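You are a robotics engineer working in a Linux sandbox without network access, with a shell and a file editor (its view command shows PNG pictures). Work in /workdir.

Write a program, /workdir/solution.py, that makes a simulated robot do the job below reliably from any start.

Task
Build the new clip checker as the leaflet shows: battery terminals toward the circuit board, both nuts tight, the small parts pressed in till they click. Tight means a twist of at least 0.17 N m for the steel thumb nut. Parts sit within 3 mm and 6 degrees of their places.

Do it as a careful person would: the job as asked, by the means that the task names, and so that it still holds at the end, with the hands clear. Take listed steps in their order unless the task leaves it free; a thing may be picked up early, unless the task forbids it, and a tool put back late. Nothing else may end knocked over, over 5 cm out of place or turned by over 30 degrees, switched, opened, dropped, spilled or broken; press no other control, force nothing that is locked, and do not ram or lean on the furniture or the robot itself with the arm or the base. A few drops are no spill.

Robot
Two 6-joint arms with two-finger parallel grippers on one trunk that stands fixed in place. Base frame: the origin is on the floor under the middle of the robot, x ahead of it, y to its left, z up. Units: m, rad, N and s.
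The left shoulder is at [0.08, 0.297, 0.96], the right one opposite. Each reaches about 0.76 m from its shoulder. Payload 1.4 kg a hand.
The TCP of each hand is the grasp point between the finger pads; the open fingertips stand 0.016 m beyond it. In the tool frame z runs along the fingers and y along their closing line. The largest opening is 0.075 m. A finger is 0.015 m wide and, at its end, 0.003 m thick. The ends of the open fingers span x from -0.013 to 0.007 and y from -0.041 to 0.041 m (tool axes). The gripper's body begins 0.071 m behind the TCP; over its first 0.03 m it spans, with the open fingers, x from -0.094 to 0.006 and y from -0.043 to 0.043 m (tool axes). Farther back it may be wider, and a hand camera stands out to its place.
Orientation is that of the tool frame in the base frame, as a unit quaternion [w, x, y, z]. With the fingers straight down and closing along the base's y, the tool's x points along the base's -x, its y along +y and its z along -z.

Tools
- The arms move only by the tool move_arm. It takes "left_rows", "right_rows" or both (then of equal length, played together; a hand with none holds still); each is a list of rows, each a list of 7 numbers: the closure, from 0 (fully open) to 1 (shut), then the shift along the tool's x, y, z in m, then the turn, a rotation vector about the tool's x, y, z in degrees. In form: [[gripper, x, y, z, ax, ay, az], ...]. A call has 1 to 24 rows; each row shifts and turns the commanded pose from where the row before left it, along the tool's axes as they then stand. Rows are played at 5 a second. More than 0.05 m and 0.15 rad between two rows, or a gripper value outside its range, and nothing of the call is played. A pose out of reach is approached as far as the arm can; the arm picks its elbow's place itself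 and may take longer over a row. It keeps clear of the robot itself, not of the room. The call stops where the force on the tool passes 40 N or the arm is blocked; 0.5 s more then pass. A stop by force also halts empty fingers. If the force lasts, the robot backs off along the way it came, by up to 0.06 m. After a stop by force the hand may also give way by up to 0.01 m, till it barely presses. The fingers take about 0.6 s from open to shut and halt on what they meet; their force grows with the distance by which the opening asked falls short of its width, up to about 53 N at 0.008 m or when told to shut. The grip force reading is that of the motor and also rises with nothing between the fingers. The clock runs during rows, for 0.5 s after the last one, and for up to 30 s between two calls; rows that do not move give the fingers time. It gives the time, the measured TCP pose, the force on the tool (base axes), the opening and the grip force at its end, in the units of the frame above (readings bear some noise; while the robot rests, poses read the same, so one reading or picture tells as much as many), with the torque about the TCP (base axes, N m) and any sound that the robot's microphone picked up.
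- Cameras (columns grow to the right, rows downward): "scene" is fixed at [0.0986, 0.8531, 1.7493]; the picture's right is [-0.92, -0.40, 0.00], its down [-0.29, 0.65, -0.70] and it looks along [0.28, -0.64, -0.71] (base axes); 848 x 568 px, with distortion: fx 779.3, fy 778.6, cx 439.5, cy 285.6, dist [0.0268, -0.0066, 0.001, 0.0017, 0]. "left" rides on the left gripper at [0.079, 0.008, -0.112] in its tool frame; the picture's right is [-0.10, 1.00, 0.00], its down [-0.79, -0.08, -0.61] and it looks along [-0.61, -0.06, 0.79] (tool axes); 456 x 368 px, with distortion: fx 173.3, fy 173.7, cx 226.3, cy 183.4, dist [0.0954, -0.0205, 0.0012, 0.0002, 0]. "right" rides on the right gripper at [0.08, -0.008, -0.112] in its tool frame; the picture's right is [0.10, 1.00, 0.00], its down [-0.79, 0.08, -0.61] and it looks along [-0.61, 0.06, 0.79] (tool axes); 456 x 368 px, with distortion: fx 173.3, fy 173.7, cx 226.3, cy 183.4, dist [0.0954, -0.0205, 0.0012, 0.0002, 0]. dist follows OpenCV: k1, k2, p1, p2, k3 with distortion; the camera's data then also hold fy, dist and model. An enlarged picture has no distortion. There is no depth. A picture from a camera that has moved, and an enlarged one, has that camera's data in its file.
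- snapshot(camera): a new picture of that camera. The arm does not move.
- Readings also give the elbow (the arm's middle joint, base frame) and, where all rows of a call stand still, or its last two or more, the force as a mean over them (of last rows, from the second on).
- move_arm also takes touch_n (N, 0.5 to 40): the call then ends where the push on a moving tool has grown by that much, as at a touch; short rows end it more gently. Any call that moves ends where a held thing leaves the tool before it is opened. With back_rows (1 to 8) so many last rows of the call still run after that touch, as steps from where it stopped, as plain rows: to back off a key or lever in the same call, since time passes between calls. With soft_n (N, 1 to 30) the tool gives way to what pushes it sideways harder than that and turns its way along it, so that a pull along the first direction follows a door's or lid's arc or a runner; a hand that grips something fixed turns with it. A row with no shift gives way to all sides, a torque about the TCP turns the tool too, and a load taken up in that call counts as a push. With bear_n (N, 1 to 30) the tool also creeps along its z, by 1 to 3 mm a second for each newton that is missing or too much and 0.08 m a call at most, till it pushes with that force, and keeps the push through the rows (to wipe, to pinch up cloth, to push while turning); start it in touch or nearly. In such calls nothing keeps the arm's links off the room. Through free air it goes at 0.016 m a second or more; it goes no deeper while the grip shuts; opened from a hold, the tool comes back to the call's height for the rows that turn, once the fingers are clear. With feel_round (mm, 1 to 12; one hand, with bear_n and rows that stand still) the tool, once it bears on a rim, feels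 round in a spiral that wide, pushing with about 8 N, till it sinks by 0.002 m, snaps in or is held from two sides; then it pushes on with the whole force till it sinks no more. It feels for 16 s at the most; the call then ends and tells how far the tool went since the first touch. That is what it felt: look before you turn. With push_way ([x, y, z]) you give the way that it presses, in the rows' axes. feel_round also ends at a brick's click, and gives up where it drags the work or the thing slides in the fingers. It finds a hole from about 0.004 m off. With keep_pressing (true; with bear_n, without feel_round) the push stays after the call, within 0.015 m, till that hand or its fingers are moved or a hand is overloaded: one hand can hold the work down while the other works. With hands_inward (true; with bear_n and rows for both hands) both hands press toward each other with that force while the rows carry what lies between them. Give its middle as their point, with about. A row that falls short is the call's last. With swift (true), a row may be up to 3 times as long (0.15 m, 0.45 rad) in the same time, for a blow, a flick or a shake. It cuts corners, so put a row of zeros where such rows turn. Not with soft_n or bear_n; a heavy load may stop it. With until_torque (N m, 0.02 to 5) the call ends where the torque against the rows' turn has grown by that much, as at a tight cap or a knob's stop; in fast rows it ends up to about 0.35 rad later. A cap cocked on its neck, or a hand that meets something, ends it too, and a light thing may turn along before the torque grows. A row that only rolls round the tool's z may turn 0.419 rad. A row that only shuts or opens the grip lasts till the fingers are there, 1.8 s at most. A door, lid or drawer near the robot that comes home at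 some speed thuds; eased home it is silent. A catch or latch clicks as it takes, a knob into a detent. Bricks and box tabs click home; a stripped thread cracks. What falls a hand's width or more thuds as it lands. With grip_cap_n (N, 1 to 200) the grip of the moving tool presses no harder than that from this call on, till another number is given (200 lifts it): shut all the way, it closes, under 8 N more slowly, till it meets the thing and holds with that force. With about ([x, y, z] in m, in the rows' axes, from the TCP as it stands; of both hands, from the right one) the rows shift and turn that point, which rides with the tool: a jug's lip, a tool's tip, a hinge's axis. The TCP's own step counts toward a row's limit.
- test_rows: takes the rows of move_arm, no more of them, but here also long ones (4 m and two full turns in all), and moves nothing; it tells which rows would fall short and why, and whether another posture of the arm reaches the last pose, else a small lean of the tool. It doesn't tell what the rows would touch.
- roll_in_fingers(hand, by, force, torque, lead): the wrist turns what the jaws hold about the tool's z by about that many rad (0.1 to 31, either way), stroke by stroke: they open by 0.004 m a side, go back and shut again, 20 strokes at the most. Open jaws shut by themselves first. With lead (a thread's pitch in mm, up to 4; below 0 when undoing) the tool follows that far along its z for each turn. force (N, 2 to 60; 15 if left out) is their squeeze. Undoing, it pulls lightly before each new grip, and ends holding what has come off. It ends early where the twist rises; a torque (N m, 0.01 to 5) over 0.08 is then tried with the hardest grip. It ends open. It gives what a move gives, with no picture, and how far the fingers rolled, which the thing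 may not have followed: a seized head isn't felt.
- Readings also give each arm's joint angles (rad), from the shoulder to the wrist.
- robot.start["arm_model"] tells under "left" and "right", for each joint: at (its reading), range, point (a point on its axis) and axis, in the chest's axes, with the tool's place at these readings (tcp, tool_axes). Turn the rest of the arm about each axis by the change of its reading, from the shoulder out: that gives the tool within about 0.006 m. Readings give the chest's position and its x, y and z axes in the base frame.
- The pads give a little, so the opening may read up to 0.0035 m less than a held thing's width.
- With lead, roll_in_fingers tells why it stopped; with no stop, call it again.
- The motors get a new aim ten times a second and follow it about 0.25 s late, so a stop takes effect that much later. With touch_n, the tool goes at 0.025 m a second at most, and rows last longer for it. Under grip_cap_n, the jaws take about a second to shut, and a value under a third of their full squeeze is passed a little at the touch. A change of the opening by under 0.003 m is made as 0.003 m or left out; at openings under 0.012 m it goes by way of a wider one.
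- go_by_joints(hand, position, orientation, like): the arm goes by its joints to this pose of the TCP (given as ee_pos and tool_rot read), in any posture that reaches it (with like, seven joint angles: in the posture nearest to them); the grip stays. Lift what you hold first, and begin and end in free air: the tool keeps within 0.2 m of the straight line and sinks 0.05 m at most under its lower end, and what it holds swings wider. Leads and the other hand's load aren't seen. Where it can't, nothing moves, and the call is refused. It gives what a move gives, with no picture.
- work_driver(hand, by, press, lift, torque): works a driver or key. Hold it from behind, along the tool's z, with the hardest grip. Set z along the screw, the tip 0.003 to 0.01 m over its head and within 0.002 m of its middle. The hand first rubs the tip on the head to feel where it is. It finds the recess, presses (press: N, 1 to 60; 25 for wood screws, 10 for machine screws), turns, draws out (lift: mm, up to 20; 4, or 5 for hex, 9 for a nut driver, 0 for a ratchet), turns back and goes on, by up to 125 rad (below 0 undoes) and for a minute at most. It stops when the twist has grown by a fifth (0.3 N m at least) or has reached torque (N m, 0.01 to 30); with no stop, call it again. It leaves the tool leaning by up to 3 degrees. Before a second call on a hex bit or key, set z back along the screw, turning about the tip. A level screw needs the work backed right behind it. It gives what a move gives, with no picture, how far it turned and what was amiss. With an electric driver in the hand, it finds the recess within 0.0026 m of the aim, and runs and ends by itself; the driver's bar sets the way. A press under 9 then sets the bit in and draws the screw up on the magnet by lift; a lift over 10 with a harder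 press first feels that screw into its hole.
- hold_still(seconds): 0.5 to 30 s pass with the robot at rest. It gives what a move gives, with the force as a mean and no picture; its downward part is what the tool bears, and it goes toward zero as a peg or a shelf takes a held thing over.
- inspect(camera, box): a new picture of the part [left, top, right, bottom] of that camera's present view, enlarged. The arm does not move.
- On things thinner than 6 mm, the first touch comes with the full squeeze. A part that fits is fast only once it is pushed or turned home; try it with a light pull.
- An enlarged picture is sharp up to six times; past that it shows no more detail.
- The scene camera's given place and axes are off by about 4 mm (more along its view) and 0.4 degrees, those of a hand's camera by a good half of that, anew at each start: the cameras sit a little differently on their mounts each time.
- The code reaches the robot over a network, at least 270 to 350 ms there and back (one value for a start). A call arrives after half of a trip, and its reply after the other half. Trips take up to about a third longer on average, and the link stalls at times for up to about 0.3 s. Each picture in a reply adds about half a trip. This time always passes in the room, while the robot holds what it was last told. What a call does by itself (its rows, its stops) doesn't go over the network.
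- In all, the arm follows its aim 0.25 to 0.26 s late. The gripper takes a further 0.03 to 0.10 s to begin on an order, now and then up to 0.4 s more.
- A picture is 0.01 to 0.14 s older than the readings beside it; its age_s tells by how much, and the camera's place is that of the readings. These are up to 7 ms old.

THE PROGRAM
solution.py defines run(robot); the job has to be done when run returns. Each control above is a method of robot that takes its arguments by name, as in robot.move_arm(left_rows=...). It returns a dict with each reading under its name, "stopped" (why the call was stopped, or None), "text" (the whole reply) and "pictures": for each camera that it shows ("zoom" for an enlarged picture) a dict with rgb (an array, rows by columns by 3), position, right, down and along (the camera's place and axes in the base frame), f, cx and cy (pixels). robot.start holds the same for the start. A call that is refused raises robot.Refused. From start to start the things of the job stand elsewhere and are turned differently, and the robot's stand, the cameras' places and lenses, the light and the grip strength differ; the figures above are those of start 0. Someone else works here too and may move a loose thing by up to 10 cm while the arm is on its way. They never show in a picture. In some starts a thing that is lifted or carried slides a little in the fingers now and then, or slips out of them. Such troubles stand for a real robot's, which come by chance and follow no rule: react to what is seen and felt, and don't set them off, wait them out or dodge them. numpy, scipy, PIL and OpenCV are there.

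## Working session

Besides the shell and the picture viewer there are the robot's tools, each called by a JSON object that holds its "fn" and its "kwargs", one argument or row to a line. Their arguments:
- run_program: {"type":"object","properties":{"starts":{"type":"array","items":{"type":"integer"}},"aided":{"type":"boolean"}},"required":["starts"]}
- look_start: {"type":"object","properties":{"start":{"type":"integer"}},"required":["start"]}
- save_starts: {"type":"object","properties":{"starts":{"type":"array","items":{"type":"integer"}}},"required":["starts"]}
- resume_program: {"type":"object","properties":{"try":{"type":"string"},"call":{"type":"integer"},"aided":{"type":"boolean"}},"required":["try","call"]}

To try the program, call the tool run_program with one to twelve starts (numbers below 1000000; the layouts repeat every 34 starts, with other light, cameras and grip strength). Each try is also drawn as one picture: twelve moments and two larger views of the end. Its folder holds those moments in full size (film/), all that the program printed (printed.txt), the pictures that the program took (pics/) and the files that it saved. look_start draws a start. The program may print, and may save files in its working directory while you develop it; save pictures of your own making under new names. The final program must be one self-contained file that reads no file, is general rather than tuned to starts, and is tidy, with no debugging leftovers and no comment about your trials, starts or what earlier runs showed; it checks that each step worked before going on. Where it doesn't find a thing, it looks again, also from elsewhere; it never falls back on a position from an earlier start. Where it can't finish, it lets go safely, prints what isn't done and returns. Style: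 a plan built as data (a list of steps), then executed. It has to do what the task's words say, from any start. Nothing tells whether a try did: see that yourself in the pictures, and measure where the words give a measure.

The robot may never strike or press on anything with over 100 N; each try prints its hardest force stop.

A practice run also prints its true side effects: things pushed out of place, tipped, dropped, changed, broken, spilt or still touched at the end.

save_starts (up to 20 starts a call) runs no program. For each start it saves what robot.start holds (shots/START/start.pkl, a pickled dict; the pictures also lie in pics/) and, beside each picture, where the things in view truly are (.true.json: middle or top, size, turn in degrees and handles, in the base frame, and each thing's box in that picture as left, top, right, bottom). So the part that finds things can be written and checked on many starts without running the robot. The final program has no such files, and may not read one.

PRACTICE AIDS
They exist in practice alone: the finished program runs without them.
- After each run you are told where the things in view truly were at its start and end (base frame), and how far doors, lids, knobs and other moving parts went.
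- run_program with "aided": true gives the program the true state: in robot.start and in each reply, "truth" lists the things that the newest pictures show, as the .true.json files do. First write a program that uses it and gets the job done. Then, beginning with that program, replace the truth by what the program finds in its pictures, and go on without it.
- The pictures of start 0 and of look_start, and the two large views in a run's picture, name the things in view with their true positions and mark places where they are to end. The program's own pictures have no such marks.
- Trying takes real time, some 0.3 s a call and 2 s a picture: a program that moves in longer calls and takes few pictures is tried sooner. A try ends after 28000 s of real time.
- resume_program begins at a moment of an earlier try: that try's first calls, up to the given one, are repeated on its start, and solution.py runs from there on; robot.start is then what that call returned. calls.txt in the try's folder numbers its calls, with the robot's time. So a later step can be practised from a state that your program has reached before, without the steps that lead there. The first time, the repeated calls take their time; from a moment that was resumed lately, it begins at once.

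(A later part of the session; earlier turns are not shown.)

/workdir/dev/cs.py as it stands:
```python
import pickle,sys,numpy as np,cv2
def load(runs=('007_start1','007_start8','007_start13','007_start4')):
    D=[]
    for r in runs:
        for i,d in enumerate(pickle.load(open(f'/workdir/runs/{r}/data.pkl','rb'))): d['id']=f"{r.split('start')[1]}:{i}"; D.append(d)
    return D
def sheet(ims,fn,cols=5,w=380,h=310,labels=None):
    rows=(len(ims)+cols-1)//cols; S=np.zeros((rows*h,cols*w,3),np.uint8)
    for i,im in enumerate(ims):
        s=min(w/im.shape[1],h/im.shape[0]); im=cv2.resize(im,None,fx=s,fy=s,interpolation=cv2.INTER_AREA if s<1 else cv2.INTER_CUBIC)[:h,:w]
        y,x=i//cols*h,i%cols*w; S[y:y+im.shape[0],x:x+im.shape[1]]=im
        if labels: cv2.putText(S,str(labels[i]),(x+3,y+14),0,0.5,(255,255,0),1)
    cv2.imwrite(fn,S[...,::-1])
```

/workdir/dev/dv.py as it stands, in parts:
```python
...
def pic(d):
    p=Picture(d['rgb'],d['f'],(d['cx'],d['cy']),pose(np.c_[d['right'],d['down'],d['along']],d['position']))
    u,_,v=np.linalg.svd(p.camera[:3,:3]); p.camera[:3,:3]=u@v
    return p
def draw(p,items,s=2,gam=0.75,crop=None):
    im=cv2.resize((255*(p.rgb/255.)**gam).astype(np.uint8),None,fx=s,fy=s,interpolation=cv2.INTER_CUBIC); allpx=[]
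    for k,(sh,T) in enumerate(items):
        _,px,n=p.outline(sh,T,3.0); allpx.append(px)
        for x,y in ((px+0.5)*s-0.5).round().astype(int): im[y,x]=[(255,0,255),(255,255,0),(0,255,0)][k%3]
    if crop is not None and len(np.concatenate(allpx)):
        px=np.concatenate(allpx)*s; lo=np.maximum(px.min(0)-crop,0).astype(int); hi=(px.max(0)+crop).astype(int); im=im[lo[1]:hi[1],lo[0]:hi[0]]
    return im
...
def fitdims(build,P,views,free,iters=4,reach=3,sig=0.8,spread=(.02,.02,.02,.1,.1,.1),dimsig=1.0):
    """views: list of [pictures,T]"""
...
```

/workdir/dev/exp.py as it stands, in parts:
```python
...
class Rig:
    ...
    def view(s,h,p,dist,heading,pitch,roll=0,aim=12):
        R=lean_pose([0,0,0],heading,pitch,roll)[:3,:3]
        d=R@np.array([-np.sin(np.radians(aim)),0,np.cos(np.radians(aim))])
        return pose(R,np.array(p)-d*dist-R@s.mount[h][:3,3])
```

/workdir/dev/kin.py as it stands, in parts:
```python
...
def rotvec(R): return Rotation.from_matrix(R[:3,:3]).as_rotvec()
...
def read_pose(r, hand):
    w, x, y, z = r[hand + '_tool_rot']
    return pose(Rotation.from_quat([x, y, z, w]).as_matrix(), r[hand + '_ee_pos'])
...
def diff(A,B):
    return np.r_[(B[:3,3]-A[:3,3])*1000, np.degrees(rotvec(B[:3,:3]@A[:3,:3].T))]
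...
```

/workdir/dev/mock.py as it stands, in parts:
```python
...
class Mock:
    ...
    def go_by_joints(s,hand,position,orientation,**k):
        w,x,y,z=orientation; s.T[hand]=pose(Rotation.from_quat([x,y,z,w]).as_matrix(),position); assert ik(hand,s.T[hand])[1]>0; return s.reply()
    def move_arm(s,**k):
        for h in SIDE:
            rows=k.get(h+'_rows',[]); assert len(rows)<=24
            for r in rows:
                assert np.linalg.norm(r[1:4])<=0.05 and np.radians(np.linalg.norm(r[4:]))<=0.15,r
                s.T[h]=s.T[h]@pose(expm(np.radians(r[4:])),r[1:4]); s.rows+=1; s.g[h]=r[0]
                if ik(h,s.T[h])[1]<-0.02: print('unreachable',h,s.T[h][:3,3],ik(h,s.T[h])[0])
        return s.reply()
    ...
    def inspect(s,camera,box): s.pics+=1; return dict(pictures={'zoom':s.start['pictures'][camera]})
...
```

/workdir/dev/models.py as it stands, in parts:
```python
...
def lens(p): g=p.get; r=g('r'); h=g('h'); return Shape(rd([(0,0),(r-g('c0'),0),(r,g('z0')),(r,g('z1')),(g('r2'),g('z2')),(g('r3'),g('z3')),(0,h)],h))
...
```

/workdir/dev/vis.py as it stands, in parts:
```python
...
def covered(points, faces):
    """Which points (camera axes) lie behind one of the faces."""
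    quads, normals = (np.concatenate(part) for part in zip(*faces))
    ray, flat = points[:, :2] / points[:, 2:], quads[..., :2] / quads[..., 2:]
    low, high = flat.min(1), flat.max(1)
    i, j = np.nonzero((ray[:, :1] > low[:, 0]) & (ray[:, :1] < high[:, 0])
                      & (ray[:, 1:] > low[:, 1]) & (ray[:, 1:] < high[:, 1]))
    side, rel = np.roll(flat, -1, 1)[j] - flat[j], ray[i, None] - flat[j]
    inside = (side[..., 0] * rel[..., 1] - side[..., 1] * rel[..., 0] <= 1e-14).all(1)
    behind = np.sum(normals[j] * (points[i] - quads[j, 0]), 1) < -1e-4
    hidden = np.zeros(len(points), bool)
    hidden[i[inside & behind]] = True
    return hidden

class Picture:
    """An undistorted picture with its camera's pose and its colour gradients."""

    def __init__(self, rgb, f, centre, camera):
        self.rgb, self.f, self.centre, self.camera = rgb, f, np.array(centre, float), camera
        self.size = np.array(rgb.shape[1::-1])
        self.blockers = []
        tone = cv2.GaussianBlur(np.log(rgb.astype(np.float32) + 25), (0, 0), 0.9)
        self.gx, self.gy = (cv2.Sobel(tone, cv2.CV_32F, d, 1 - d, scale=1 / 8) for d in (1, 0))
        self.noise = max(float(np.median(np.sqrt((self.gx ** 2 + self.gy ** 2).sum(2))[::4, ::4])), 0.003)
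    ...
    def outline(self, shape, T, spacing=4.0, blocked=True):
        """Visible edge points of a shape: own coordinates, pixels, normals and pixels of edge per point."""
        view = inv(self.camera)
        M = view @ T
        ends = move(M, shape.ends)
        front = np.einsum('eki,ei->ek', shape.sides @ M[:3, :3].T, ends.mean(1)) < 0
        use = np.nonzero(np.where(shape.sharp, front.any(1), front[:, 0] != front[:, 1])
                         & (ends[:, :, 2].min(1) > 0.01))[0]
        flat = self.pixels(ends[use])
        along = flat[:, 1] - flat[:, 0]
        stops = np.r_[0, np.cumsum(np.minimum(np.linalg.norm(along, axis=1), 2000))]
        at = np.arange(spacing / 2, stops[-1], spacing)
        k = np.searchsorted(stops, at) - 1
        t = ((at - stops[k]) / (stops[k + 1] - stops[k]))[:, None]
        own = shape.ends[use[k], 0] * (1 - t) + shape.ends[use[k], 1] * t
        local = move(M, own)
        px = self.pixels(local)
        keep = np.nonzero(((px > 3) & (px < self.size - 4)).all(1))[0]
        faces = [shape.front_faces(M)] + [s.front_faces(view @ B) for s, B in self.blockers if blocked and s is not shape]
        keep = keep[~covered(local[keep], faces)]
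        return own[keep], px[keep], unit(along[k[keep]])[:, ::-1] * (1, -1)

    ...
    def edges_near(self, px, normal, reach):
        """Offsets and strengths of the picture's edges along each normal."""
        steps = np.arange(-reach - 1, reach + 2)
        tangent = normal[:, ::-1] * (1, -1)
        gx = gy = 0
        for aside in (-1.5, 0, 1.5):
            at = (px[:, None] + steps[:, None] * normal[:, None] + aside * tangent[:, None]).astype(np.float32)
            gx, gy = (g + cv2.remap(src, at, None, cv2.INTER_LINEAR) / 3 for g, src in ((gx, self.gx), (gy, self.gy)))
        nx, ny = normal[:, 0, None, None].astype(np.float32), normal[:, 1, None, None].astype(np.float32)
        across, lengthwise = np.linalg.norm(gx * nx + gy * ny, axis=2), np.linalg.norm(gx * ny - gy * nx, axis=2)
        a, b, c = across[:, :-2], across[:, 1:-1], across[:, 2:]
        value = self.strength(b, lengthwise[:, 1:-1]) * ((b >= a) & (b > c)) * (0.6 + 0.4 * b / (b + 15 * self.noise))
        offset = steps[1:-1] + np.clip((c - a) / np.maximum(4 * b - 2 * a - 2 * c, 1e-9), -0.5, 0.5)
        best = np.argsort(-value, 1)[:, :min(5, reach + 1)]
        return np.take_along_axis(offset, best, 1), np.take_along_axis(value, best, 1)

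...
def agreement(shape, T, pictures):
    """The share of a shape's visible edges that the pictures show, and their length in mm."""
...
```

```bash
mkdir -p /workdir/dev/src && cd /workdir/dev/src
cat > a_geometry.py <<'E'
"""Builds the clip checker with a two-armed robot.

The hand cameras are calibrated on the case, the loose parts are found by fitting their shapes to picture edges,
and the steps of PLAN are carried out one by one: look, plan a grip, move the part, and look again.
"""
import itertools
from dataclasses import dataclass, field
from functools import cached_property, lru_cache

import cv2
import numpy as np
from scipy.optimize import least_squares
from scipy.spatial.transform import Rotation

MM = 1e-3
DEG = np.pi / 180
UP = np.array([0.0, 0.0, 1.0])
inv, norm = np.linalg.inv, np.linalg.norm


class Trouble(Exception):
    """Something did not go as planned; the step looks again and goes on from what it sees."""


# ---------------------------------------------------------------- Poses

def rot(axis, angle):
    angle = np.asarray(angle, float)
    j, k = (axis + 1) % 3, (axis + 2) % 3
    R = np.zeros(angle.shape + (3, 3))
    R[..., axis, axis] = 1
    R[..., j, j] = R[..., k, k] = np.cos(angle)
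    R[..., k, j], R[..., j, k] = np.sin(angle), -np.sin(angle)
    return R


def pose(R=np.eye(3), p=(0, 0, 0)):
    R, p = np.asarray(R, float), np.asarray(p, float)
    T = np.zeros(np.broadcast_shapes(R.shape[:-2], p.shape[:-1]) + (4, 4))
    T[..., :3, :3], T[..., :3, 3], T[..., 3, 3] = R, p, 1
    return T


def shift(x=0.0, y=0.0, z=0.0):
    return pose(p=np.stack(np.broadcast_arrays(x, y, z), -1))


def move(T, points):
    return points @ np.swapaxes(T[..., :3, :3], -1, -2) + (T[:3, 3] if T.ndim == 2 else T[..., None, :3, 3])


def unit(v):
    return v / np.maximum(norm(v, axis=-1, keepdims=True), 1e-12)


def turn_of(R):
    return Rotation.from_matrix(R[..., :3, :3]).as_rotvec()


def nudge(T, x):
    """Shifts a pose by x[:3] and turns it about its own origin by x[3:], both in the outer axes."""
    return pose(Rotation.from_rotvec(x[..., 3:]).as_matrix() @ T[..., :3, :3], T[..., :3, 3] + x[..., :3])


def offset(A, B):
    """The nudge that leads from pose A to pose B."""
    turn = turn_of(B[..., :3, :3] @ np.swapaxes(A[..., :3, :3], -1, -2))
    return np.concatenate([B[..., :3, 3] - A[..., :3, 3], turn], -1)


def swing(a, b):
    """The smallest turn that takes the direction a into b, as a rotation vector."""
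    axis = np.cross(a, b)
    return unit(axis) * np.arctan2(norm(axis), a @ b)


def grid(*axes):
    return np.stack(np.meshgrid(*axes, indexing='ij'), -1).reshape(-1, len(axes))


def deviation(shifts, turns):
    """A pose's uncertainty from millimetres and degrees, each one number or three."""
    return np.r_[np.ones(3) * shifts * MM, np.ones(3) * turns * DEG]
E
cat > b_shapes.py <<'E'
# ---------------------------------------------------------------- Shapes (all sizes in mm)

def turned(profile, x=0, y=0, z=0, sides=24):
    """Rings of a round body from (radius, height) pairs, listed from below outward and up."""
    a = np.arange(sides) * 2 * np.pi / sides
    return MM * np.array([np.c_[x + r * np.cos(a), y + r * np.sin(a), z + h + 0 * a] for r, h in profile])


def boxed(length, width, profile, x=0, y=0, z=0):
    """Rings of a box from (inset, height) pairs; an inset of None closes the face."""
    corners = np.array([[1, 1], [-1, 1], [-1, -1], [1, -1]])
    halves = [(0, 0) if inset is None else (length / 2 - inset, width / 2 - inset) for inset, _ in profile]
    return MM * np.array([np.c_[corners * half + (x, y), [z + h] * 4] for half, (_, h) in zip(halves, profile)])


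def round_socket(outer, inner, floor, top, x, y):
    return turned([(outer, floor), (outer, top), (inner + 0.9, top), (inner, top - 1), (inner, floor)], x, y)


def box_socket(length, width, wall, floor, top, x, y, chamfer=0.9):
    profile = [(0, floor), (0, top), (wall - chamfer, top), (wall, top - 1.1 * chamfer), (wall, floor)]
    return boxed(length, width, profile, x, y)


def block(length, width, height, foot, top=0.0, x=0):
    """A box about its middle, with chamfers at its foot and its top."""
    profile = [(None, 0), (foot, 0), (0, foot), (0, height - top)] + [(top, height)] * (top > 0) + [(None, height)]
    return boxed(length, width, profile, x, z=-height / 2)


class Shape:
    """A body made of lofted rings, as faces that hide things and edges that can be seen."""

    def __init__(self, *lofts):
        quads, normals, edges = [], [], []
        for rings in lofts:
            after = np.roll(rings, -1, 1)
            quad = np.stack([rings[:-1], after[:-1], after[1:], rings[1:]], 2)
            n = unit(np.cross(quad[:, :, 2] - quad[:, :, 0], quad[:, :, 3] - quad[:, :, 1]))
            border = np.zeros(rings.shape[:2] + (1,))
            border[[0, -1]] = 1
            edges.append(np.concatenate([rings, after, np.r_[n[:1], n], np.r_[n, n[-1:]], border], 2))
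            edges.append(np.concatenate([rings[:-1], rings[1:], n, np.roll(n, 1, 1), 0 * border[1:]], 2))
            quads.append(quad.reshape(-1, 4, 3))
            normals.append(n.reshape(-1, 3))
        self.quads, self.normals = np.concatenate(quads), np.concatenate(normals)
        e = np.concatenate([edge.reshape(-1, 13) for edge in edges])
        bend = np.where(e[:, 12] > 0, 0, np.sum(e[:, 6:9] * e[:, 9:12], 1))
        keep = (norm(e[:, 3:6] - e[:, :3], axis=1) > 1e-5) & (bend < 0.9999)
        self.ends, self.sides = e[keep, :6].reshape(-1, 2, 3), e[keep, 6:12].reshape(-1, 2, 3)
        self.sharp = bend[keep] < 0.8
        self.points = np.unique(self.quads.reshape(-1, 3).round(6), axis=0)
        self.low, self.high = self.points.min(0), self.points.max(0)
        self.radius = norm(self.points, axis=1).max()

    @cached_property
    def bulk(self):
        """Points that stand for the whole body in tests for room."""
        x, y = (np.linspace(a, b, int((b - a) / (9 * MM)) + 2) for a, b in zip(self.low[:2], self.high[:2]))
        return grid(x, y, [self.low[2], self.high[2]])

    def front_faces(self, T):
        """The faces that look toward a camera at the origin, in its axes."""
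        quads, normals = move(T, self.quads), self.normals @ T[:3, :3].T
        keep = (np.sum(normals * quads[:, 0], 1) < 0) & (quads[:, :, 2].min(1) > 4 * MM)
        return quads[keep], normals[keep]


STUD = [(6, 3), (6, 37), (3, 37), (3, 52), (2, 53), (0, 53)]
PEG = [(5.5, 3), (5.5, 9), (3, 9), (3, 15), (1.6, 18), (0, 18)]
STANDOFF = [(5.5, 3), (5.5, 9), (0, 9)]
CASE = Shape(boxed(160, 120, [(0, 0), (0, 37), (3, 37), (3, 3), (None, 3)]),
             box_socket(55.5, 35.8, 2.05, 3, 6, -35, 26, 1.35), box_socket(54, 31.7, 2.05, 3, 6, -35, -26, 1.35),
             turned(PEG, 15, 36), turned(PEG, 43, -36), turned(STANDOFF, 51, 36), turned(STANDOFF, 11, -36),
             turned(STUD, -70, 12), turned(STUD, 70, 12))
BOARD = Shape(boxed(56, 88, [(None, 0), (0, 0), (0, 1.6), (None, 1.6)]),
              turned([(3.4, 1.6), (3.4, 0)], -16, 36), turned([(3.4, 1.6), (3.4, 0)], 12, -36),
              boxed(14.8, 21.8, [(0, 1.6), (0, 18.2), (None, 18.2)], -13.6, 0),
              box_socket(19.8, 23.8, 1.95, 1.6, 6.6, 14, 21), round_socket(11.5, 8.45, 1.6, 6.6, 14, -14.1))
PANEL = Shape(boxed(160, 120, [(None, 0), (0, 0), (0, 3), (None, 3)]),
              *[turned([(3.55, 3), (3.55, 0)], x, 12) for x in (-70, 70)],
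              box_socket(37.8, 35.7, 3.45, 3, 14, -25, 18), box_socket(28.75, 21.65, 2.9, 3, 8, -35, -37),
              *[round_socket(10.4, 7.45, 3, 8, 22, y) for y in (40, 12, -16)], round_socket(12.45, 9.45, 3, 8, 19, -43))
BATTERY = Shape(block(46, 26, 17, 0.85, 0.85, x=-1.5),
                *[turned([(3.1, 21.5), (3.1, 24.5), (0, 24.5)], y, sides=16)[..., [2, 0, 1]] for y in (-6.3, 6.3)])
BALLAST = Shape(block(50, 30, 16, 0.8, 0.8))
RELAY = Shape(block(15, 19, 18, 1))
NEST = Shape(np.r_[block(30, 28, 22.6, 0.8)[:-1], boxed(11.7, 9, [(0, 11.3), (0, -1.2), (None, -1.2)])])
ROCKER_TOP = [boxed(9, 10.8, [(0, 6), (0, 6.9), (None, 6.9)], x) for x in (-4.5, 4.5)]
for half in ROCKER_TOP:
    half[1:, :, 2] += abs(half[1:, :, 0]) * 0.21
ROCKER = Shape(block(22, 15, 15, 1) - 1.5 * MM * UP, *ROCKER_TOP)
BUZZER = Shape(turned([(0, 0), (7.1, 0), (8, 1), (8, 16), (1.6, 16), (1.6, 16.2), (0, 16.2)], z=-8))
KEY = Shape(turned([(0, 0), (8, 0), (9, 1), (9, 16), (8, 17), (0, 17)], z=-8.5))
LENS = Shape(turned([(0, 0), (6.1, 0), (7, 0.9), (7, 13.8), (5.8, 16.3), (3.6, 17.4), (0, 18)], z=-9))
NUT = Shape(turned([(3.25, 0.8), (4.1, 0), (7, 0), (7, 4), (11.4, 4), (12.2, 5), (12.2, 13), (11.4, 14), (3.25, 14),
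                    (3.25, 0.8)], z=-7))

# A finger's cross-sections in the tool frame: z, back x, front x, inner y and outer y from the pad.
FINGER = np.array([[-62, -94, 6.5, 3.3, 27.5], [-48, -64, 6.5, 2.2, 21.8], [-33, -46.5, 6.5, 1.1, 15.6],
                   [-12, -29, 6.5, 0, 7], [16, -5.5, 6.5, 0, 2.3]])
FINGERTIP, WIDEST = 16 * MM, 75 * MM


def fingers(opening):
    lofts = []
    for side in (-1, 1):
        rings = [boxed(front - back, outer - inner, [(0, z)], (front + back) / 2,
                       side * (opening / MM + inner + outer) / 2)[0] for z, back, front, inner, outer in FINGER]
        lofts.append(np.array(rings + [np.tile(rings[-1].mean(0), (4, 1))]))
    return Shape(*lofts)


@lru_cache(None)
def hand_points(opening):
    """Points on the fingers' ends, and on the rest of the hand with its camera, for an opening in whole mm."""
    def section(z, count):
        back, front, inner, outer = (np.interp(z, FINGER[:, 0], column) for column in FINGER.T[1:])
        y = opening / 2 + np.array([inner, outer + 0.5])
        return grid(np.linspace(back, front, count), np.r_[y, -y], [z])

    ends = [section(z, 5 + (16 - z) // 4) for z in (16, 13, 10, 6, 2, -3, -8, -14)]
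    rest = [section(z, 9) for z in (-22, -30, -38, -46, -54, -62)]
    rest.append(grid(np.linspace(-94, 6, 10), np.linspace(-1, 1, 9) * max(43, opening / 2 + 28), [-66, -90]))
    rest.append(grid([68, 84, 100], [-22, -8, 8, 22], [-98, -130]))
    rest.append(grid([-90, -74, -44, -14, 14, 40], [-28, 0, 28], [-112]))
    return np.concatenate(ends) * MM, np.concatenate(rest) * MM
E
cat > c_pictures.py <<'E'
# ---------------------------------------------------------------- Fitting shapes to pictures

def covered(points, faces):
    """Which points (camera axes) lie behind one of the faces."""
    quads, normals = (np.concatenate(part) for part in zip(*faces))
    ray, flat = points[:, :2] / points[:, 2:], quads[..., :2] / quads[..., 2:]
    low, high = flat.min(1), flat.max(1)
    i, j = np.nonzero((ray[:, :1] > low[:, 0]) & (ray[:, :1] < high[:, 0])
                      & (ray[:, 1:] > low[:, 1]) & (ray[:, 1:] < high[:, 1]))
    side, rel = np.roll(flat, -1, 1)[j] - flat[j], ray[i, None] - flat[j]
    inside = (side[..., 0] * rel[..., 1] - side[..., 1] * rel[..., 0] <= 1e-14).all(1)
    behind = np.sum(normals[j] * (points[i] - quads[j, 0]), 1) < -0.1 * MM
    return np.bincount(i[inside & behind], minlength=len(points)) > 0


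class Picture:
    """An undistorted picture with its camera's pose and its colour gradients."""

    def __init__(self, rgb, f, centre, camera):
        self.rgb, self.f, self.centre = rgb, f, np.array(centre, float)
        self.size = np.array(rgb.shape[1::-1])
        self.tone = cv2.GaussianBlur(np.log(rgb.astype(np.float32) + 25), (0, 0), 0.9)
        self.gx, self.gy = (cv2.Sobel(self.tone, cv2.CV_32F, d, 1 - d, scale=1 / 8) for d in (1, 0))
        self.noise = max(float(np.median(np.sqrt((self.gx ** 2 + self.gy ** 2).sum(2))[::4, ::4])), 0.003)
        self.maps = {}
        self.stand(camera)

    def stand(self, camera):
        self.camera, self.view, self.screens = camera, inv(camera), []

    def hide_behind(self, things):
        """Edges behind these shapes, each with its pose, are not looked for."""
        self.screens = [shape.front_faces(self.view @ T) for shape, T in things]

    def pixels(self, local):
        return local[..., :2] / local[..., 2:] * self.f + self.centre

    def project(self, points):
        return self.pixels(move(self.view, points))

    def scale(self, point):
        """Pixels per metre at a point."""
        return self.f / max(move(self.view, point)[2], 0.05)

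    def on_level(self, pixel, z):
        ray = self.camera[:3, :3] @ np.r_[(pixel - self.centre) / self.f, 1]
        return self.camera[:3, 3] + ray * (z - self.camera[2, 3]) / ray[2]

    def outline(self, shape, T, spacing):
        """Points along the visible edges of a shape: in its own frame, as pixels, and their normals."""
        M = self.view @ T
        ends = move(M, shape.ends)
        front = np.einsum('eki,ei->ek', shape.sides @ M[:3, :3].T, ends[:, 0] + ends[:, 1]) < 0
        use = np.nonzero(np.where(shape.sharp, front[:, 0] | front[:, 1], front[:, 0] != front[:, 1])
                         & (ends[:, :, 2].min(1) > 0.01))[0]
        flat = self.pixels(ends[use])
        along = flat[:, 1] - flat[:, 0]
        stops = np.r_[0, np.cumsum(np.minimum(norm(along, axis=1), 2000))]
        at = np.arange(spacing / 2, stops[-1], spacing)
        k = np.searchsorted(stops, at) - 1
        t = ((at - stops[k]) / (stops[k + 1] - stops[k]))[:, None]
        own = shape.ends[use[k], 0] * (1 - t) + shape.ends[use[k], 1] * t
        local = move(M, own)
        px = self.pixels(local)
        keep = np.nonzero(((px > 3) & (px < self.size - 4)).all(1))[0]
        keep = keep[~covered(local[keep], [shape.front_faces(M)] + self.screens)]
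        return own[keep], px[keep], unit(along[k[keep]])[:, ::-1] * (1, -1)

    def strength(self, across, lengthwise):
        g = np.maximum(across - 0.7 * lengthwise, 0) ** 2
        return g / (g + (2.5 * self.noise) ** 2)

    def edges_near(self, px, normal, reach):
        """Offsets and strengths of the picture's edges along each normal."""
        steps = np.arange(-reach - 1, reach + 2)
        tangent = normal[:, ::-1] * (1, -1)
        gx = gy = 0
        for aside in (-1.5, 0, 1.5):
            at = (px[:, None] + steps[:, None] * normal[:, None] + aside * tangent[:, None]).astype(np.float32)
            gx, gy = (g + cv2.remap(src, at, None, cv2.INTER_LINEAR) / 3 for g, src in ((gx, self.gx), (gy, self.gy)))
        nx, ny = normal.T[:, :, None, None].astype(np.float32)
        across, lengthwise = norm(gx * nx + gy * ny, axis=2), norm(gx * ny - gy * nx, axis=2)
        a, b, c = across[:, :-2], across[:, 1:-1], across[:, 2:]
        value = self.strength(b, lengthwise[:, 1:-1]) * ((b >= a) & (b > c)) * (0.6 + 0.4 * b / (b + 15 * self.noise))
        place = steps[1:-1] + np.clip((c - a) / np.maximum(4 * b - 2 * a - 2 * c, 1e-9), -0.5, 0.5)
        best = np.argsort(-value, 1)[:, :min(5, reach + 1)]
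        return np.take_along_axis(place, best, 1), np.take_along_axis(value, best, 1)

    @cached_property
    def directed_edges(self):
        """Edge strength in each of eight directions."""
        xx, yy, xy = ((a * b).sum(2) for a, b in ((self.gx, self.gx), (self.gy, self.gy), (self.gx, self.gy)))
        angle = np.arange(8, dtype=np.float32)[:, None, None] * np.pi / 8
        c, s = np.cos(angle), np.sin(angle)
        across = np.maximum(xx * c * c + 2 * xy * c * s + yy * s * s, 0)
        value = self.strength(np.sqrt(across), 2.2 * np.sqrt(np.maximum(xx + yy - across, 0)))
        return [cv2.blur(layer, (3, 3)) for layer in value]

    def slide(self, shape, T, reach, cell):
        """Slides a shape's outline by up to reach (m), in cells of so many pixels: the best worth and pose."""
        scale = self.scale(T[:3, 3])
        n = int(reach * scale / cell / 2) * 2 + 2
        if (cell, n) not in self.maps:
            maps = [cv2.blur(cv2.dilate(layer, np.ones((cell + 1 | 1,) * 2)), (cell | 1,) * 2)[::cell, ::cell]
                    for layer in self.directed_edges]
            maps = np.pad([m - 0.5 * cv2.blur(m, (15, 15)) - 0.15 for m in maps], ((0, 0), (n, n + 1), (n, n + 1)))
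            self.maps[cell, n] = np.lib.stride_tricks.sliding_window_view(maps, (2 * n + 1,) * 2, (1, 2))
        spacing = max(cell * 1.5, shape.radius * scale / 16)
        _, px, normal = self.outline(shape, T, spacing)
        way = np.round(np.arctan2(normal[:, 1], normal[:, 0]) / np.pi * 8).astype(int) % 8
        col, row = np.round(px / cell).astype(int).T
        total = self.maps[cell, n][way, row, col].sum(0) * spacing / scale / MM
        row, col = np.unravel_index(np.argmax(total), total.shape)
        return total[row, col], pose(T[:3, :3], self.on_level(
            self.project(T[:3, 3]) + (np.array([col, row]) - n) * cell, T[2, 3]))


@dataclass
class Fit:
    """A pose, the share of its visible edges that the pictures show, and the length of those edges in mm."""
    pose: np.ndarray
    share: float
    length: float

    @property
    def worth(self):
        return (self.share - 0.2) * self.length


def refine(shape, T, pictures, spread, prior=None, reaches=(8, 4, 3), slack=0.01 * MM, axes=np.eye(3)):
    """Fits a shape's pose to the edges in pictures.

    spread is the prior's deviation along the given axes; slack is how far each camera's aim may be off.
    """
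    prior = T if prior is None else prior
    scales = np.array([picture.scale(T[:3, 3]) for picture in pictures])
    both = np.kron(np.eye(2), axes)
    stiff = np.diag(np.r_[np.zeros(6), np.repeat((slack * scales) ** -2.0, 2)])
    stiff[:6, :6] = both @ np.diag(spread ** -2.0) @ both.T
    slips = np.zeros((len(pictures), 2))

    def matches(reach):
        for k, picture in enumerate(pictures):
            spacing = max(2.5, min(shape.radius * scales[k], 300) / 36)
            own, px, normal = picture.outline(shape, T, spacing)
            if len(own) > 5:
                yield k, spacing, own, px + slips[k], normal, *picture.edges_near(px + slips[k], normal, reach)

    for reach in reaches:
        found = list(matches(reach))
        for sigma, haste in zip(reach * np.array([0.5, 0.38, 0.29, 0.22]), (1.3, 1.3, 1.3, 1)):
            H, b = stiff.copy(), stiff @ np.r_[offset(T, prior), -slips.ravel()]
            for k, _, own, px, normal, places, values in found:
                lever = own @ T[:3, :3].T
                local = move(pictures[k].view, lever + T[:3, 3])
                g = np.c_[normal, -np.sum(normal * local[:, :2] / local[:, 2:], 1)] * pictures[k].f / local[:, 2:]
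                g = g @ pictures[k].view[:3, :3]
                J = np.c_[g, np.cross(lever, g), np.zeros((len(g), slips.size))]
                J[:, 6 + 2 * k:8 + 2 * k] = normal
                miss = places - np.sum((pictures[k].pixels(local) + slips[k] - px) * normal, 1)[:, None]
                like = values * np.exp(-0.5 * (miss / sigma) ** 2)
                weight = like / (like.sum(1, keepdims=True) + 0.12) / (4 * sigma ** 2)
                H += J.T @ (J * weight.sum(1)[:, None])
                b += J.T @ np.sum(weight * miss, 1)
            step = haste * np.linalg.solve(H, b)
            T, slips = nudge(T, step[:6]), slips + step[6:].reshape(-1, 2)
    seen = length = 0.0
    for k, spacing, own, _, _, places, values in matches(3):
        piece = spacing / scales[k] / MM / len(pictures)
        seen += (values * np.exp(-0.5 * (places / 1.1) ** 2)).max(1).sum() * piece
        length += len(own) * piece
    return Fit(T, seen / max(length, 1e-9), length)


def best_of(fits):
    return max(fits, key=lambda fit: fit.worth)


def polish(shape, fit, pictures, spread, jolt, tries, prior=None, **options):
    """Fits again from jolted poses, to get out of a match with the wrong one of two near edges."""
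    prior = fit.pose if prior is None else prior
    axes = np.kron(np.eye(2), options.get('axes', np.eye(3)))
    for x in np.random.default_rng(0).normal(size=(tries, 6)) * jolt:
        fit = best_of([fit, refine(shape, nudge(fit.pose, axes @ x), pictures, spread, prior, **options)])
    return fit


def locate(shape, guesses, pictures, reach, spread, keep, **options):
    """Slides each guessed pose over the first picture and refines the most promising ones: fits, best first."""
    scale = pictures[0].scale(guesses[0][:3, 3])
    cell = int(np.clip(round(scale * (0.7 * MM + shape.radius * 0.025)), 2, 5))
    slid = sorted((pictures[0].slide(shape, T, reach, cell) for T in guesses), key=lambda found: -found[0])
    fits = [refine(shape, T, pictures, spread, reaches=(2 * cell + 1, cell + 1, 3), **options) for _, T in slid[:keep]]
    return sorted(fits, key=lambda fit: -fit.worth)
E
cat > d_arm.py <<'E'
# ---------------------------------------------------------------- The arms

LOW = np.array([-2.583, -1.535, 0.26, -1.535, 0.035, -2.059])
HIGH = np.array([3.019, 2.059, 3.054, 1.535, 3.106, 2.059])
UPPER_ARM, FOREARM, FOREARM_RISE = 0.264, np.hypot(0.245, 0.06), np.arctan2(0.06, 0.245)
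WRIST_DROP, WRIST_TO_TCP = 0.074, np.array([0.044, 0.0, 0.1663])
DOWN = np.diag([-1.0, 1.0, -1.0])
STIFFNESS = np.array([80.0, 80, 80, 10, 10, 10])
DRAG = np.array([3, 6, 5, 4, 5, 4]) * 1e-3
WRIST_MOTORS = np.r_[grid([-35, 0, 45, 88], [-33, 0, 33], [-40, 25]), grid([-38, 38], [-40, 40], [50, 105])] * MM

# Deviations of an arm's faults: joint zeros, sag and play of the joints, its foot's place, and its camera's aim.
FAULTS = np.r_[[0.035] * 6, 1e-5, 0.02, 0.02, 0.12, 0.1, 1e-5, [0.001] * 6, [0.008] * 3, [0.0004] * 3, [0.005] * 3]


def links(side, q):
    """The poses of the wrist (before its last two joints) and of the tool; side is 1 for the left arm, else -1."""
    heading = rot(2, -side * q[..., 0])
    upper, fore = q[..., 1], q[..., 1] + q[..., 2] - np.pi / 2 - FOREARM_RISE
    pitch = q[..., 1] + q[..., 2] + q[..., 3] - np.pi
    out = 0.02 + UPPER_ARM * np.sin(upper) + FOREARM * np.cos(fore) - WRIST_DROP * np.sin(pitch)
    rise = UPPER_ARM * np.cos(upper) - FOREARM * np.sin(fore) - WRIST_DROP * np.cos(pitch)
    centre = heading[..., 0] * out[..., None] + UP * rise[..., None] + (0.06, 0.3 * side, 0.96)
    wrist = heading @ rot(1, pitch)
    tool = wrist @ rot(0, side * (q[..., 4] - np.pi / 2)) @ rot(2, side * q[..., 5]) @ DOWN
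    return pose(wrist, centre), pose(tool, centre + tool @ WRIST_TO_TCP)


def forward(side, q):
    return links(side, q)[1]


def inverse(side, T):
    centre = T[..., :3, 3] - T[..., :3, :3] @ WRIST_TO_TCP - (0.06, 0.3 * side, 0.96)
    heading = np.arctan2(centre[..., 1], centre[..., 0])
    M = rot(2, -heading) @ T[..., :3, :3] @ DOWN
    pitch, roll = np.arctan2(M[..., 0, 2], M[..., 2, 2]), np.arctan2(M[..., 1, 0], M[..., 1, 1])
    lean = -np.arcsin(np.clip(M[..., 1, 2], -1, 1))
    out = np.hypot(centre[..., 0], centre[..., 1]) - 0.02 + WRIST_DROP * np.sin(pitch)
    rise = centre[..., 2] + WRIST_DROP * np.cos(pitch)
    bend = np.arccos(np.clip((out ** 2 + rise ** 2 - UPPER_ARM ** 2 - FOREARM ** 2) / (2 * UPPER_ARM * FOREARM), -1, 1))
    shoulder = np.arctan2(out, rise) - np.arctan2(FOREARM * np.sin(bend), UPPER_ARM + FOREARM * np.cos(bend))
    elbow = bend + FOREARM_RISE
    return np.stack([-side * heading, shoulder, elbow, pitch + np.pi - shoulder - elbow, np.pi / 2 + side * lean,
                     side * roll], -1)


def leeway(q):
    """How far the joints are from their nearest limit."""
    return np.minimum(q - LOW, HIGH - q).min(-1)


def point_rates(side, q, point):
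    """How fast a point of the tool moves with each joint: one row a joint."""
    places = forward(side, q[..., None, :] + 1e-5 * np.eye(7, 6, -1)) @ np.r_[point, 1]
    return (places[..., 1:, :3] - places[..., :1, :3]) / 1e-5


def camera_pose(shot):
    axes = Rotation.from_matrix(np.c_[shot['right'], shot['down'], shot['along']]).as_matrix()
    return pose(axes, shot['position'])


class Arm:
    """One arm with its camera. It turns readings into true poses, and true poses into rows."""

    def __init__(self, robot, name):
        self.robot, self.name, self.side = robot, name, 1 if name == 'left' else -1
        self.read(robot.start)
        self.lens = robot.start['pictures'][name]
        self.given_mount = inv(forward(self.side, self.joints)) @ camera_pose(self.lens)
        self.mount = self.given_mount
        self.faults = np.zeros(len(FAULTS))
        self.ordered, self.in_step = self.joints, False
        self.closure, self.squeeze = 0.0, 200
        self.heard = ''

    def read(self, reply):
        w, x, y, z = reply[self.name + '_tool_rot']
        tool = pose(Rotation.from_quat([x, y, z, w]).as_matrix(), reply[self.name + '_ee_pos'])
        self.joints, self.opening = inverse(self.side, tool), reply[self.name + '_gripper_width']
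        self.force = np.array(reply.get(self.name + '_mean force', reply[self.name + '_force']))
        self.moment = np.array(reply[self.name + '_moment'])

    def bent(self, q, lag, faults):
        """What the true joint angles have beyond the readings q, while the motors pull ahead by lag."""
        levers = point_rates(self.side, q, (-0.044, 0, -0.12))[..., 2]
        return faults[:6] - faults[6:12] * levers + faults[12:18] * np.tanh(lag / 0.002)

    def true_pose(self, q, lag=0.0, faults=None):
        faults = self.faults if faults is None else faults
        return shift(*faults[18:21]) @ forward(self.side, q + self.bent(q, lag, faults))

    def joints_for(self, T, rounds=2):
        """The readings at which the tool truly stands at T."""
        q = true = inverse(self.side, shift(*-self.faults[18:21]) @ T)
        for _ in range(rounds):
            q = true - self.bent(q, 0.0, self.faults)
        return q

    def rough_joints(self, T):
        return inverse(self.side, shift(*-self.faults[18:21]) @ T) - self.faults[:6]

    @property
    def pose(self):
        return self.true_pose(self.joints, self.ordered - self.joints)

    @property
    def eye(self):
        """The camera's pose in the tool frame."""
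        return nudge(np.eye(4), self.faults[21:]) @ self.mount

    def jump(self, q):
        T = forward(self.side, q)
        x, y, z, w = Rotation.from_matrix(T[:3, :3]).as_quat().tolist()
        reply = self.robot.go_by_joints(hand=self.name, position=T[:3, 3].tolist(), orientation=[w, x, y, z],
                                        like=np.insert(q, 2, 0).tolist())
        self.read(reply)
        self.ordered, self.in_step = (self.joints, False) if reply['stopped'] else (q, True)

    def play(self, path, closure=None, swift=False):
        """Orders the joints along a path, one row or more for each of its points."""
        self.closure = self.closure if closure is None else closure
        limit = 2.9 if swift else 0.95
        points = [self.ordered]
        for q in np.clip(path, LOW - 0.02, HIGH + 0.02):
            for count in itertools.count(1):
                between = np.linspace(points[-1], q, count + 1)
                tools = forward(self.side, between)
                steps = norm(offset(tools[:-1], tools[1:]).reshape(-1, 2, 3), axis=2)
                if (steps <= limit * np.array([0.05, 0.15])).all():
                    break
            points += list(between[1:])
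        tools = forward(self.side, np.array(points))
        steps = inv(tools[:-1]) @ tools[1:]
        rows = np.c_[np.full(len(steps), self.closure), steps[:, :3, 3], turn_of(steps) / DEG]
        for first in range(0, len(rows), 24):
            reply = self.robot.move_arm(**{self.name + '_rows': rows[first:first + 24].tolist()},
                                        grip_cap_n=self.squeeze, swift=swift)
            self.read(reply)
            self.heard += reply['text'].lower()
            self.ordered = points[min(first + 24, len(rows))]
            trace_call(self, reply)  # dev
            if reply['stopped']:
                self.ordered, self.in_step = self.joints, False
                raise Trouble(f'the {self.name} arm was stopped: {reply["stopped"]}')

    def open_to(self, opening):
        closure = float(np.clip(1 - opening / WIDEST, 0, 1))
        if abs(closure - self.closure) > 0.01:
            self.play([self.ordered] * 2, closure)

    def shut(self, squeeze):
        self.squeeze = squeeze
        self.play([self.ordered] * 5, 1.0)

    def ahead(self, q):
        """The order that brings the joints to q in spite of their friction."""
        way = q - self.joints
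        lag = np.sign(way) * np.clip((self.ordered - self.joints) * np.sign(way), DRAG, 5 * DRAG)
        return np.where(abs(way) > 0.0012, q + lag, self.ordered)

    def glide(self, T, pace=8 * MM):
        """Moves the tool to T along a straight line, by so much a row."""
        now = self.pose
        way = offset(now, T)
        count = int(max(norm(way[:3]) / pace, norm(way[3:]) / (8 * pace))) + 1
        path = self.joints_for(nudge(now, np.linspace(0, 1, count + 1)[:, None] * way))
        path += self.joints - path[0]
        lag = DRAG * np.clip(np.diff(path, axis=0) * count / 0.004, -1, 1)
        self.play(path[1:] + lag)

    def settle(self, T, within=0.5 * MM, point=(0, 0, 0.01), tries=7):
        """Corrects what friction leaves over, till a point of the tool is where T puts it. Gives the rest."""
        for left in range(tries, -1, -1):
            now = self.pose
            miss = (T - now)[:3] @ np.r_[point, 1]
            if not left or (norm(miss * (1, 1, 0.7)) < within and norm(offset(now, T)[3:]) < 25 * within):
                return norm(miss)
            here, there = self.joints_for(np.array([now, T]))
            self.play([self.ahead(self.joints + there - here)])

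    def bear(self, force, point=(0, 0, 0.01), rows=3):
        """Pushes with a point of the tool against what it touches."""
        order = self.joints + point_rates(self.side, self.joints, point) @ force / STIFFNESS
        self.play(np.linspace(self.ordered, order, rows + 1)[1:])

    def picture(self, point, radius):
        """An enlarged picture of what lies within radius of a point."""
        local = move(inv(self.pose @ self.eye), point)
        ray = local[:2] / local[2]
        spread = 1 + ray @ ray * (self.lens['dist'][0] + ray @ ray * self.lens['dist'][1])
        size = np.array(self.lens['rgb'].shape[1::-1])
        half = size * np.clip(self.lens['f'] * radius * norm(local) / local[2] ** 2 / size[1], 1 / 12, 1 / 2)
        middle = np.clip((self.lens['cx'], self.lens['cy']) + self.lens['f'] * ray * spread, half, size - half)
        box = np.r_[middle - half, middle + half].round().astype(int).tolist()
        shot = self.robot.inspect(camera=self.name, box=box)['pictures']['zoom']
        self.joints = inverse(self.side, camera_pose(shot) @ inv(self.given_mount))
        picture = Picture(shot['rgb'], shot['f'], (shot['cx'], shot['cy']), self.pose @ self.eye)
        trace_picture(self, picture)  # dev
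        return picture

    def find_fingers(self):
        """Corrects the camera's mount by where it sees the open fingers."""
        picture = self.picture(self.pose[:3, 3], 0.05)
        shape, spread = fingers(self.opening), deviation(2.5, 0.2)
        fit = polish(shape, refine(shape, self.pose, [picture], spread), [picture], spread, spread / 2, 6, self.pose)
        trace_fit('fingers', shape, fit, [picture])  # dev
        if fit.share > 0.25:
            self.mount = inv(fit.pose) @ picture.camera

    def calibrate(self, sightings, case, anchored):
        """Fits the faults to sightings of the case (joints, lag, its pose in the camera). Gives the case's pose."""
        q, lag, seen = (np.array(column) for column in zip(*sightings))
        loose = deviation((50, 50, 0), (0, 0, 6)) * (not anchored)

        def misses(x):
            faults = x[6:] * FAULTS
            found = self.true_pose(q, lag, faults) @ nudge(np.eye(4), faults[21:]) @ self.mount @ seen
            miss = offset(found, nudge(case, x[:6] * loose)) / deviation(0.5, 0.15)
            return np.r_[(miss / (1 + (miss / 3) ** 2) ** 0.25).ravel(), x]

        x = least_squares(misses, np.r_[np.zeros(6), self.faults / FAULTS], max_nfev=40).x
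        self.faults = x[6:] * FAULTS
        self.residual = misses(x)[:6 * len(q)].reshape(-1, 6) * deviation(0.5, 0.15)  # dev
        return nudge(case, x[:6] * loose)
E
cat > ../t18.py <<'E'
from dv import *
F=[d for d in load(('009_start1','009_start9','009_start7')) if d['tag']=='tips']
def fing(P,w):
    g=P.get; S=[(-62,-94,g('f0'),g('i0'),g('o0')),(-33,-46.5,g('f0')+(g('f')-g('f0'))*29/78,g('i1'),g('o1')),(g('zk'),g('bk'),g('f0')+(g('f')-g('f0'))*50/78,g('i2'),g('ok')),(g('zt'),g('b'),g('f'),g('i'),g('o'))]
    L=[]
    for s in(-1,1):
        r=[boxed(f-b,o-i,[(0,z)],(f+b)/2,s*(w/MM+i+o)/2)[0] for z,b,f,i,o in S]; L.append(np.array(r+[np.tile(r[-1].mean(0),(4,1))]))
    return Shape(*L)
P=dict(f0=6.5,f=6.5,i0=3.3,o0=27.5,i1=1.1,o1=15.6,zk=-12,bk=-29,ok=7,zt=16,b=-5.5,o=2.3,i=0,i2=0)
ims=[]
for d in F:
    h=d['cam']; p=pic(d); T=read_pose(d['r'],h); sh=fing(P,d['r'][h+'_gripper_width'])
    T2,_=refine(sh,T,[p],(.0025,)*3+(.004,)*3,reaches=(12,8,5,3)); print(d['id'],h,d['r'][h+'_gripper_width'],(inv(T)@T2)[:3,3]*1e3,rotvec(inv(T)@T2)*1e3,round(agreement(sh,T2,[p])[0],2))
    ims.append(draw(p,[(sh,T2)],2,0.5))
sheet(ims[:2],'v.png',2,912,746)
E
cd .. && python3 t18.py
```

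```text
1:0 left 0.0749 [ 0.78  1.06 -4.41] [ 2.72 -9.92  4.85] 0.51
1:1 left 0.049 [ 1.01  1.17 -4.81] [-0.04 -8.28  4.55] 0.42
1:2 left 0.023 [ 1.11  1.11 -3.92] [-2.99 -4.61 -2.63] 0.43
1:3 right 0.0749 [ 1.69 -0.19 -4.26] [ 2.13 -6.24  1.58] 0.51
1:4 right 0.049 [ 2.02 -0.7  -4.74] [-0.76 -7.61  1.57] 0.43
1:5 right 0.023 [ 1.97 -0.6  -3.04] [-0.59 -2.1   2.67] 0.36
9:0 left 0.075 [-0.26  2.19 -2.06] [ 1.99 -6.64 -2.35] 0.56
9:1 left 0.049 [ 0.    2.24 -2.26] [ 0.52 -9.99  0.2 ] 0.45
9:2 left 0.023 [ 0.38  2.34 -2.3 ] [ 1.98 -4.59  4.65] 0.41
9:3 right 0.075 [ 0.06  1.99 -4.99] [ 2.37 -7.06  2.06] 0.49
9:4 right 0.049 [ 0.3   1.56 -5.17] [ 2.68 -6.83  2.42] 0.43
9:5 right 0.023 [-0.15  1.62 -3.43] [ 0.72 -2.15  3.44] 0.35
7:0 left 0.0749 [ 0.83 -0.08 -0.56] [ 0.97 -9.78 -1.05] 0.52
7:1 left 0.049 [ 1.09 -0.23 -1.28] [ 2.11 -8.77 -0.02] 0.46
7:2 left 0.023 [ 0.7  -0.56  0.16] [ 1.51 -1.89  1.02] 0.38
7:3 right 0.0749 [ 3.37 -1.77 -5.8 ] [  1.77 -11.72   0.23] 0.61
7:4 right 0.049 [ 3.4  -1.45 -5.74] [ 4.03 -8.87  1.69] 0.47
7:5 right 0.023 [ 3.05 -1.81 -4.51] [ 2.74 -3.02 -6.79] 0.42
```

View /workdir/dev/v.png

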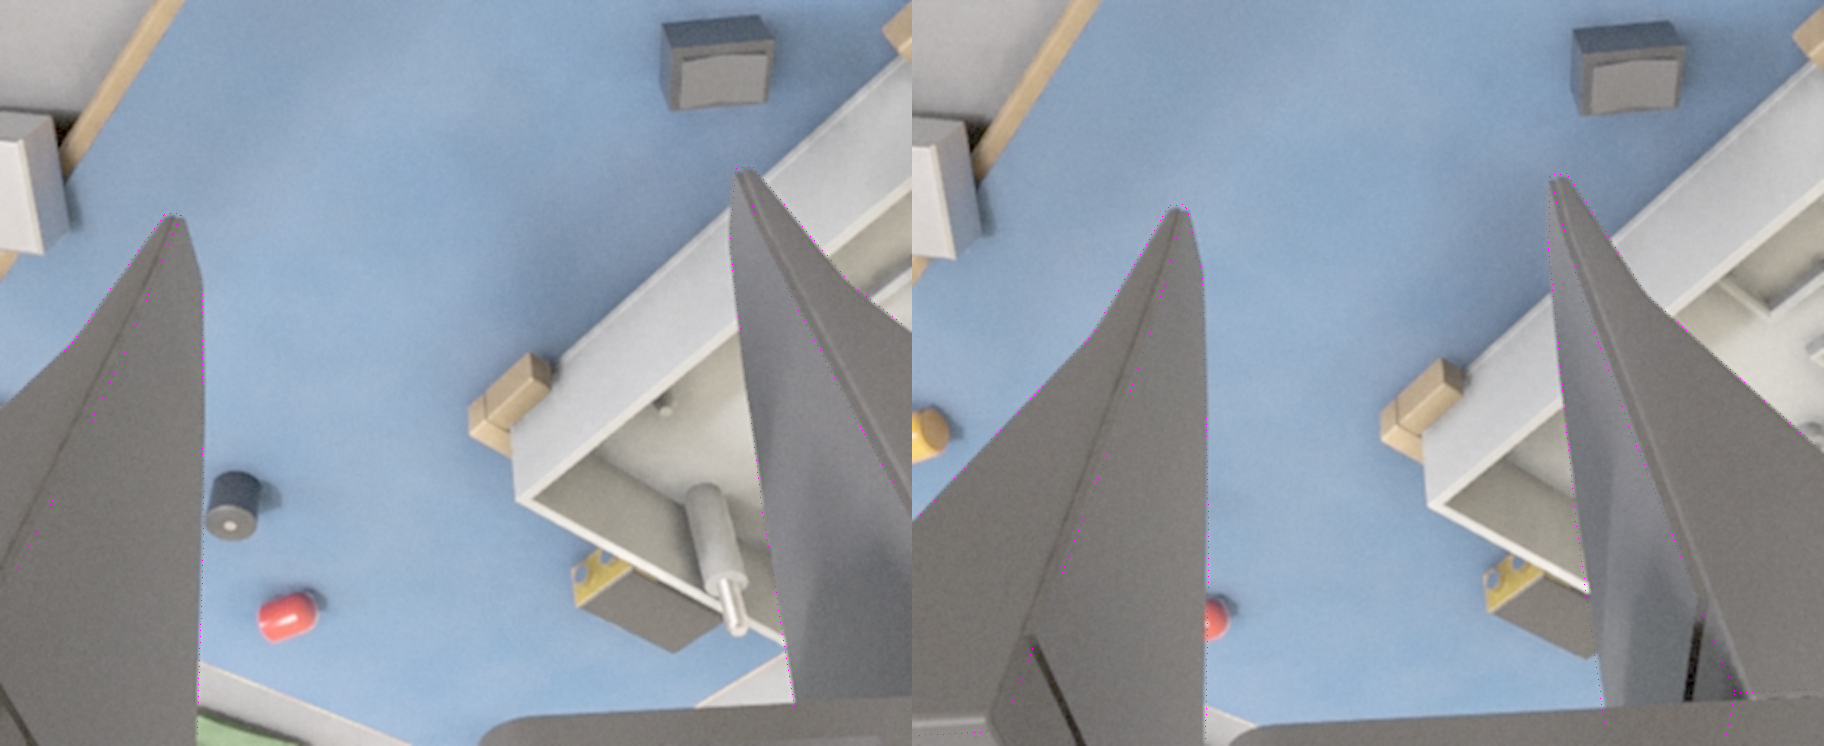

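```bash
cd /workdir/dev && cat > t19.py <<'E'
exec(open('t18.py').read().split('ims=[]')[0])
P.update(i=0.15,i2=0.15)
V=[[[pic(d)],read_pose(d['r'],d['cam'])@shift(0.001,0,-0.003)] for d in F[::3]]
for v in V: v[1],_=refine(fing(P,0.075),v[1],v[0],(.0025,)*3+(.001,)*3,reaches=(12,8,5,3))
for r in (5,3): P=fitdims(lambda P:fing(P,0.075),P,V,'f0 i0 o0 i1 o1 zk bk ok b o i2'.split(),reach=r,iters=5,spread=(.0025,)*3+(.0003,)*3)
for d in F:
    h=d['cam']; p=pic(d); T=read_pose(d['r'],h); sh=fing(P,d['r'][h+'_gripper_width'])
    T2,_=refine(sh,T,[p],(.004,)*3+(.004,)*3,reaches=(12,8,5,3,3)); print(d['id'],(inv(T)@T2)[:3,3]*1e3,(rotvec(inv(T)@T2)*1e3).round(),round(agreement(sh,T2,[p])[0],2),end='\n' if d['r'][h+'_gripper_width']<.03 else ' | ')
E
python3 t19.py
```

```text
f0=8.02(?0.2), i0=3.25(?0.2), o0=27.50(?1.0), i1=1.90, o1=15.77(?0.2), zk=-11.21(?0.4), bk=-28.44(?0.4), ok=7.43(?0.1), b=-5.52(?0.2), o=3.01, i2=0.76
f0=8.07(?0.2), i0=3.24(?0.2), o0=27.50(?1.0), i1=1.91, o1=15.73(?0.2), zk=-10.95(?0.4), bk=-28.19(?0.4), ok=7.38(?0.1), b=-5.49(?0.2), o=3.06, i2=0.75
1:0 [-0.7   0.85 -3.11] [-1. -2.  2.] 0.62 | 1:1 [-0.84  0.98 -3.12] [-0. -6.  2.] 0.59 | 1:2 [-1.35  0.98 -1.68] [-0. -6.  3.] 0.5
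1:3 [ 0.18 -0.26 -2.96] [-0.  2. -2.] 0.59 | 1:4 [ 0.14 -0.66 -2.78] [-3. -2. -2.] 0.56 | 1:5 [ 0.47 -0.55 -2.82] [-4. -4. -2.] 0.49
9:0 [-1.85  2.26 -0.63] [4. 0. 2.] 0.7 | 9:1 [-1.73  2.21 -0.97] [ 2. -4.  2.] 0.63 | 9:2 [-1.42  2.23 -1.45] [ 3. -6.  2.] 0.54
9:3 [-1.44  1.91 -3.8 ] [-2.  1. -3.] 0.59 | 9:4 [-1.49  1.58 -3.76] [-1. -4. -1.] 0.55 | 9:5 [-1.7   1.66 -3.23] [-2. -7. -2.] 0.51
7:0 [-0.98 -0.48  1.52] [ 6. -3. -4.] 0.68 | 7:1 [-1.09 -0.64  1.16] [ 4. -5. -5.] 0.6 | 7:2 [-0.56 -0.58  0.02] [ 3. -4. -3.] 0.47
7:3 [ 1.7  -1.71 -4.46] [ 3. -1. -1.] 0.77 | 7:4 [ 1.61 -1.47 -4.24] [ 2. -4. -2.] 0.62 | 7:5 [ 1.21 -1.66 -3.46] [ 3. -4. -2.] 0.53
```

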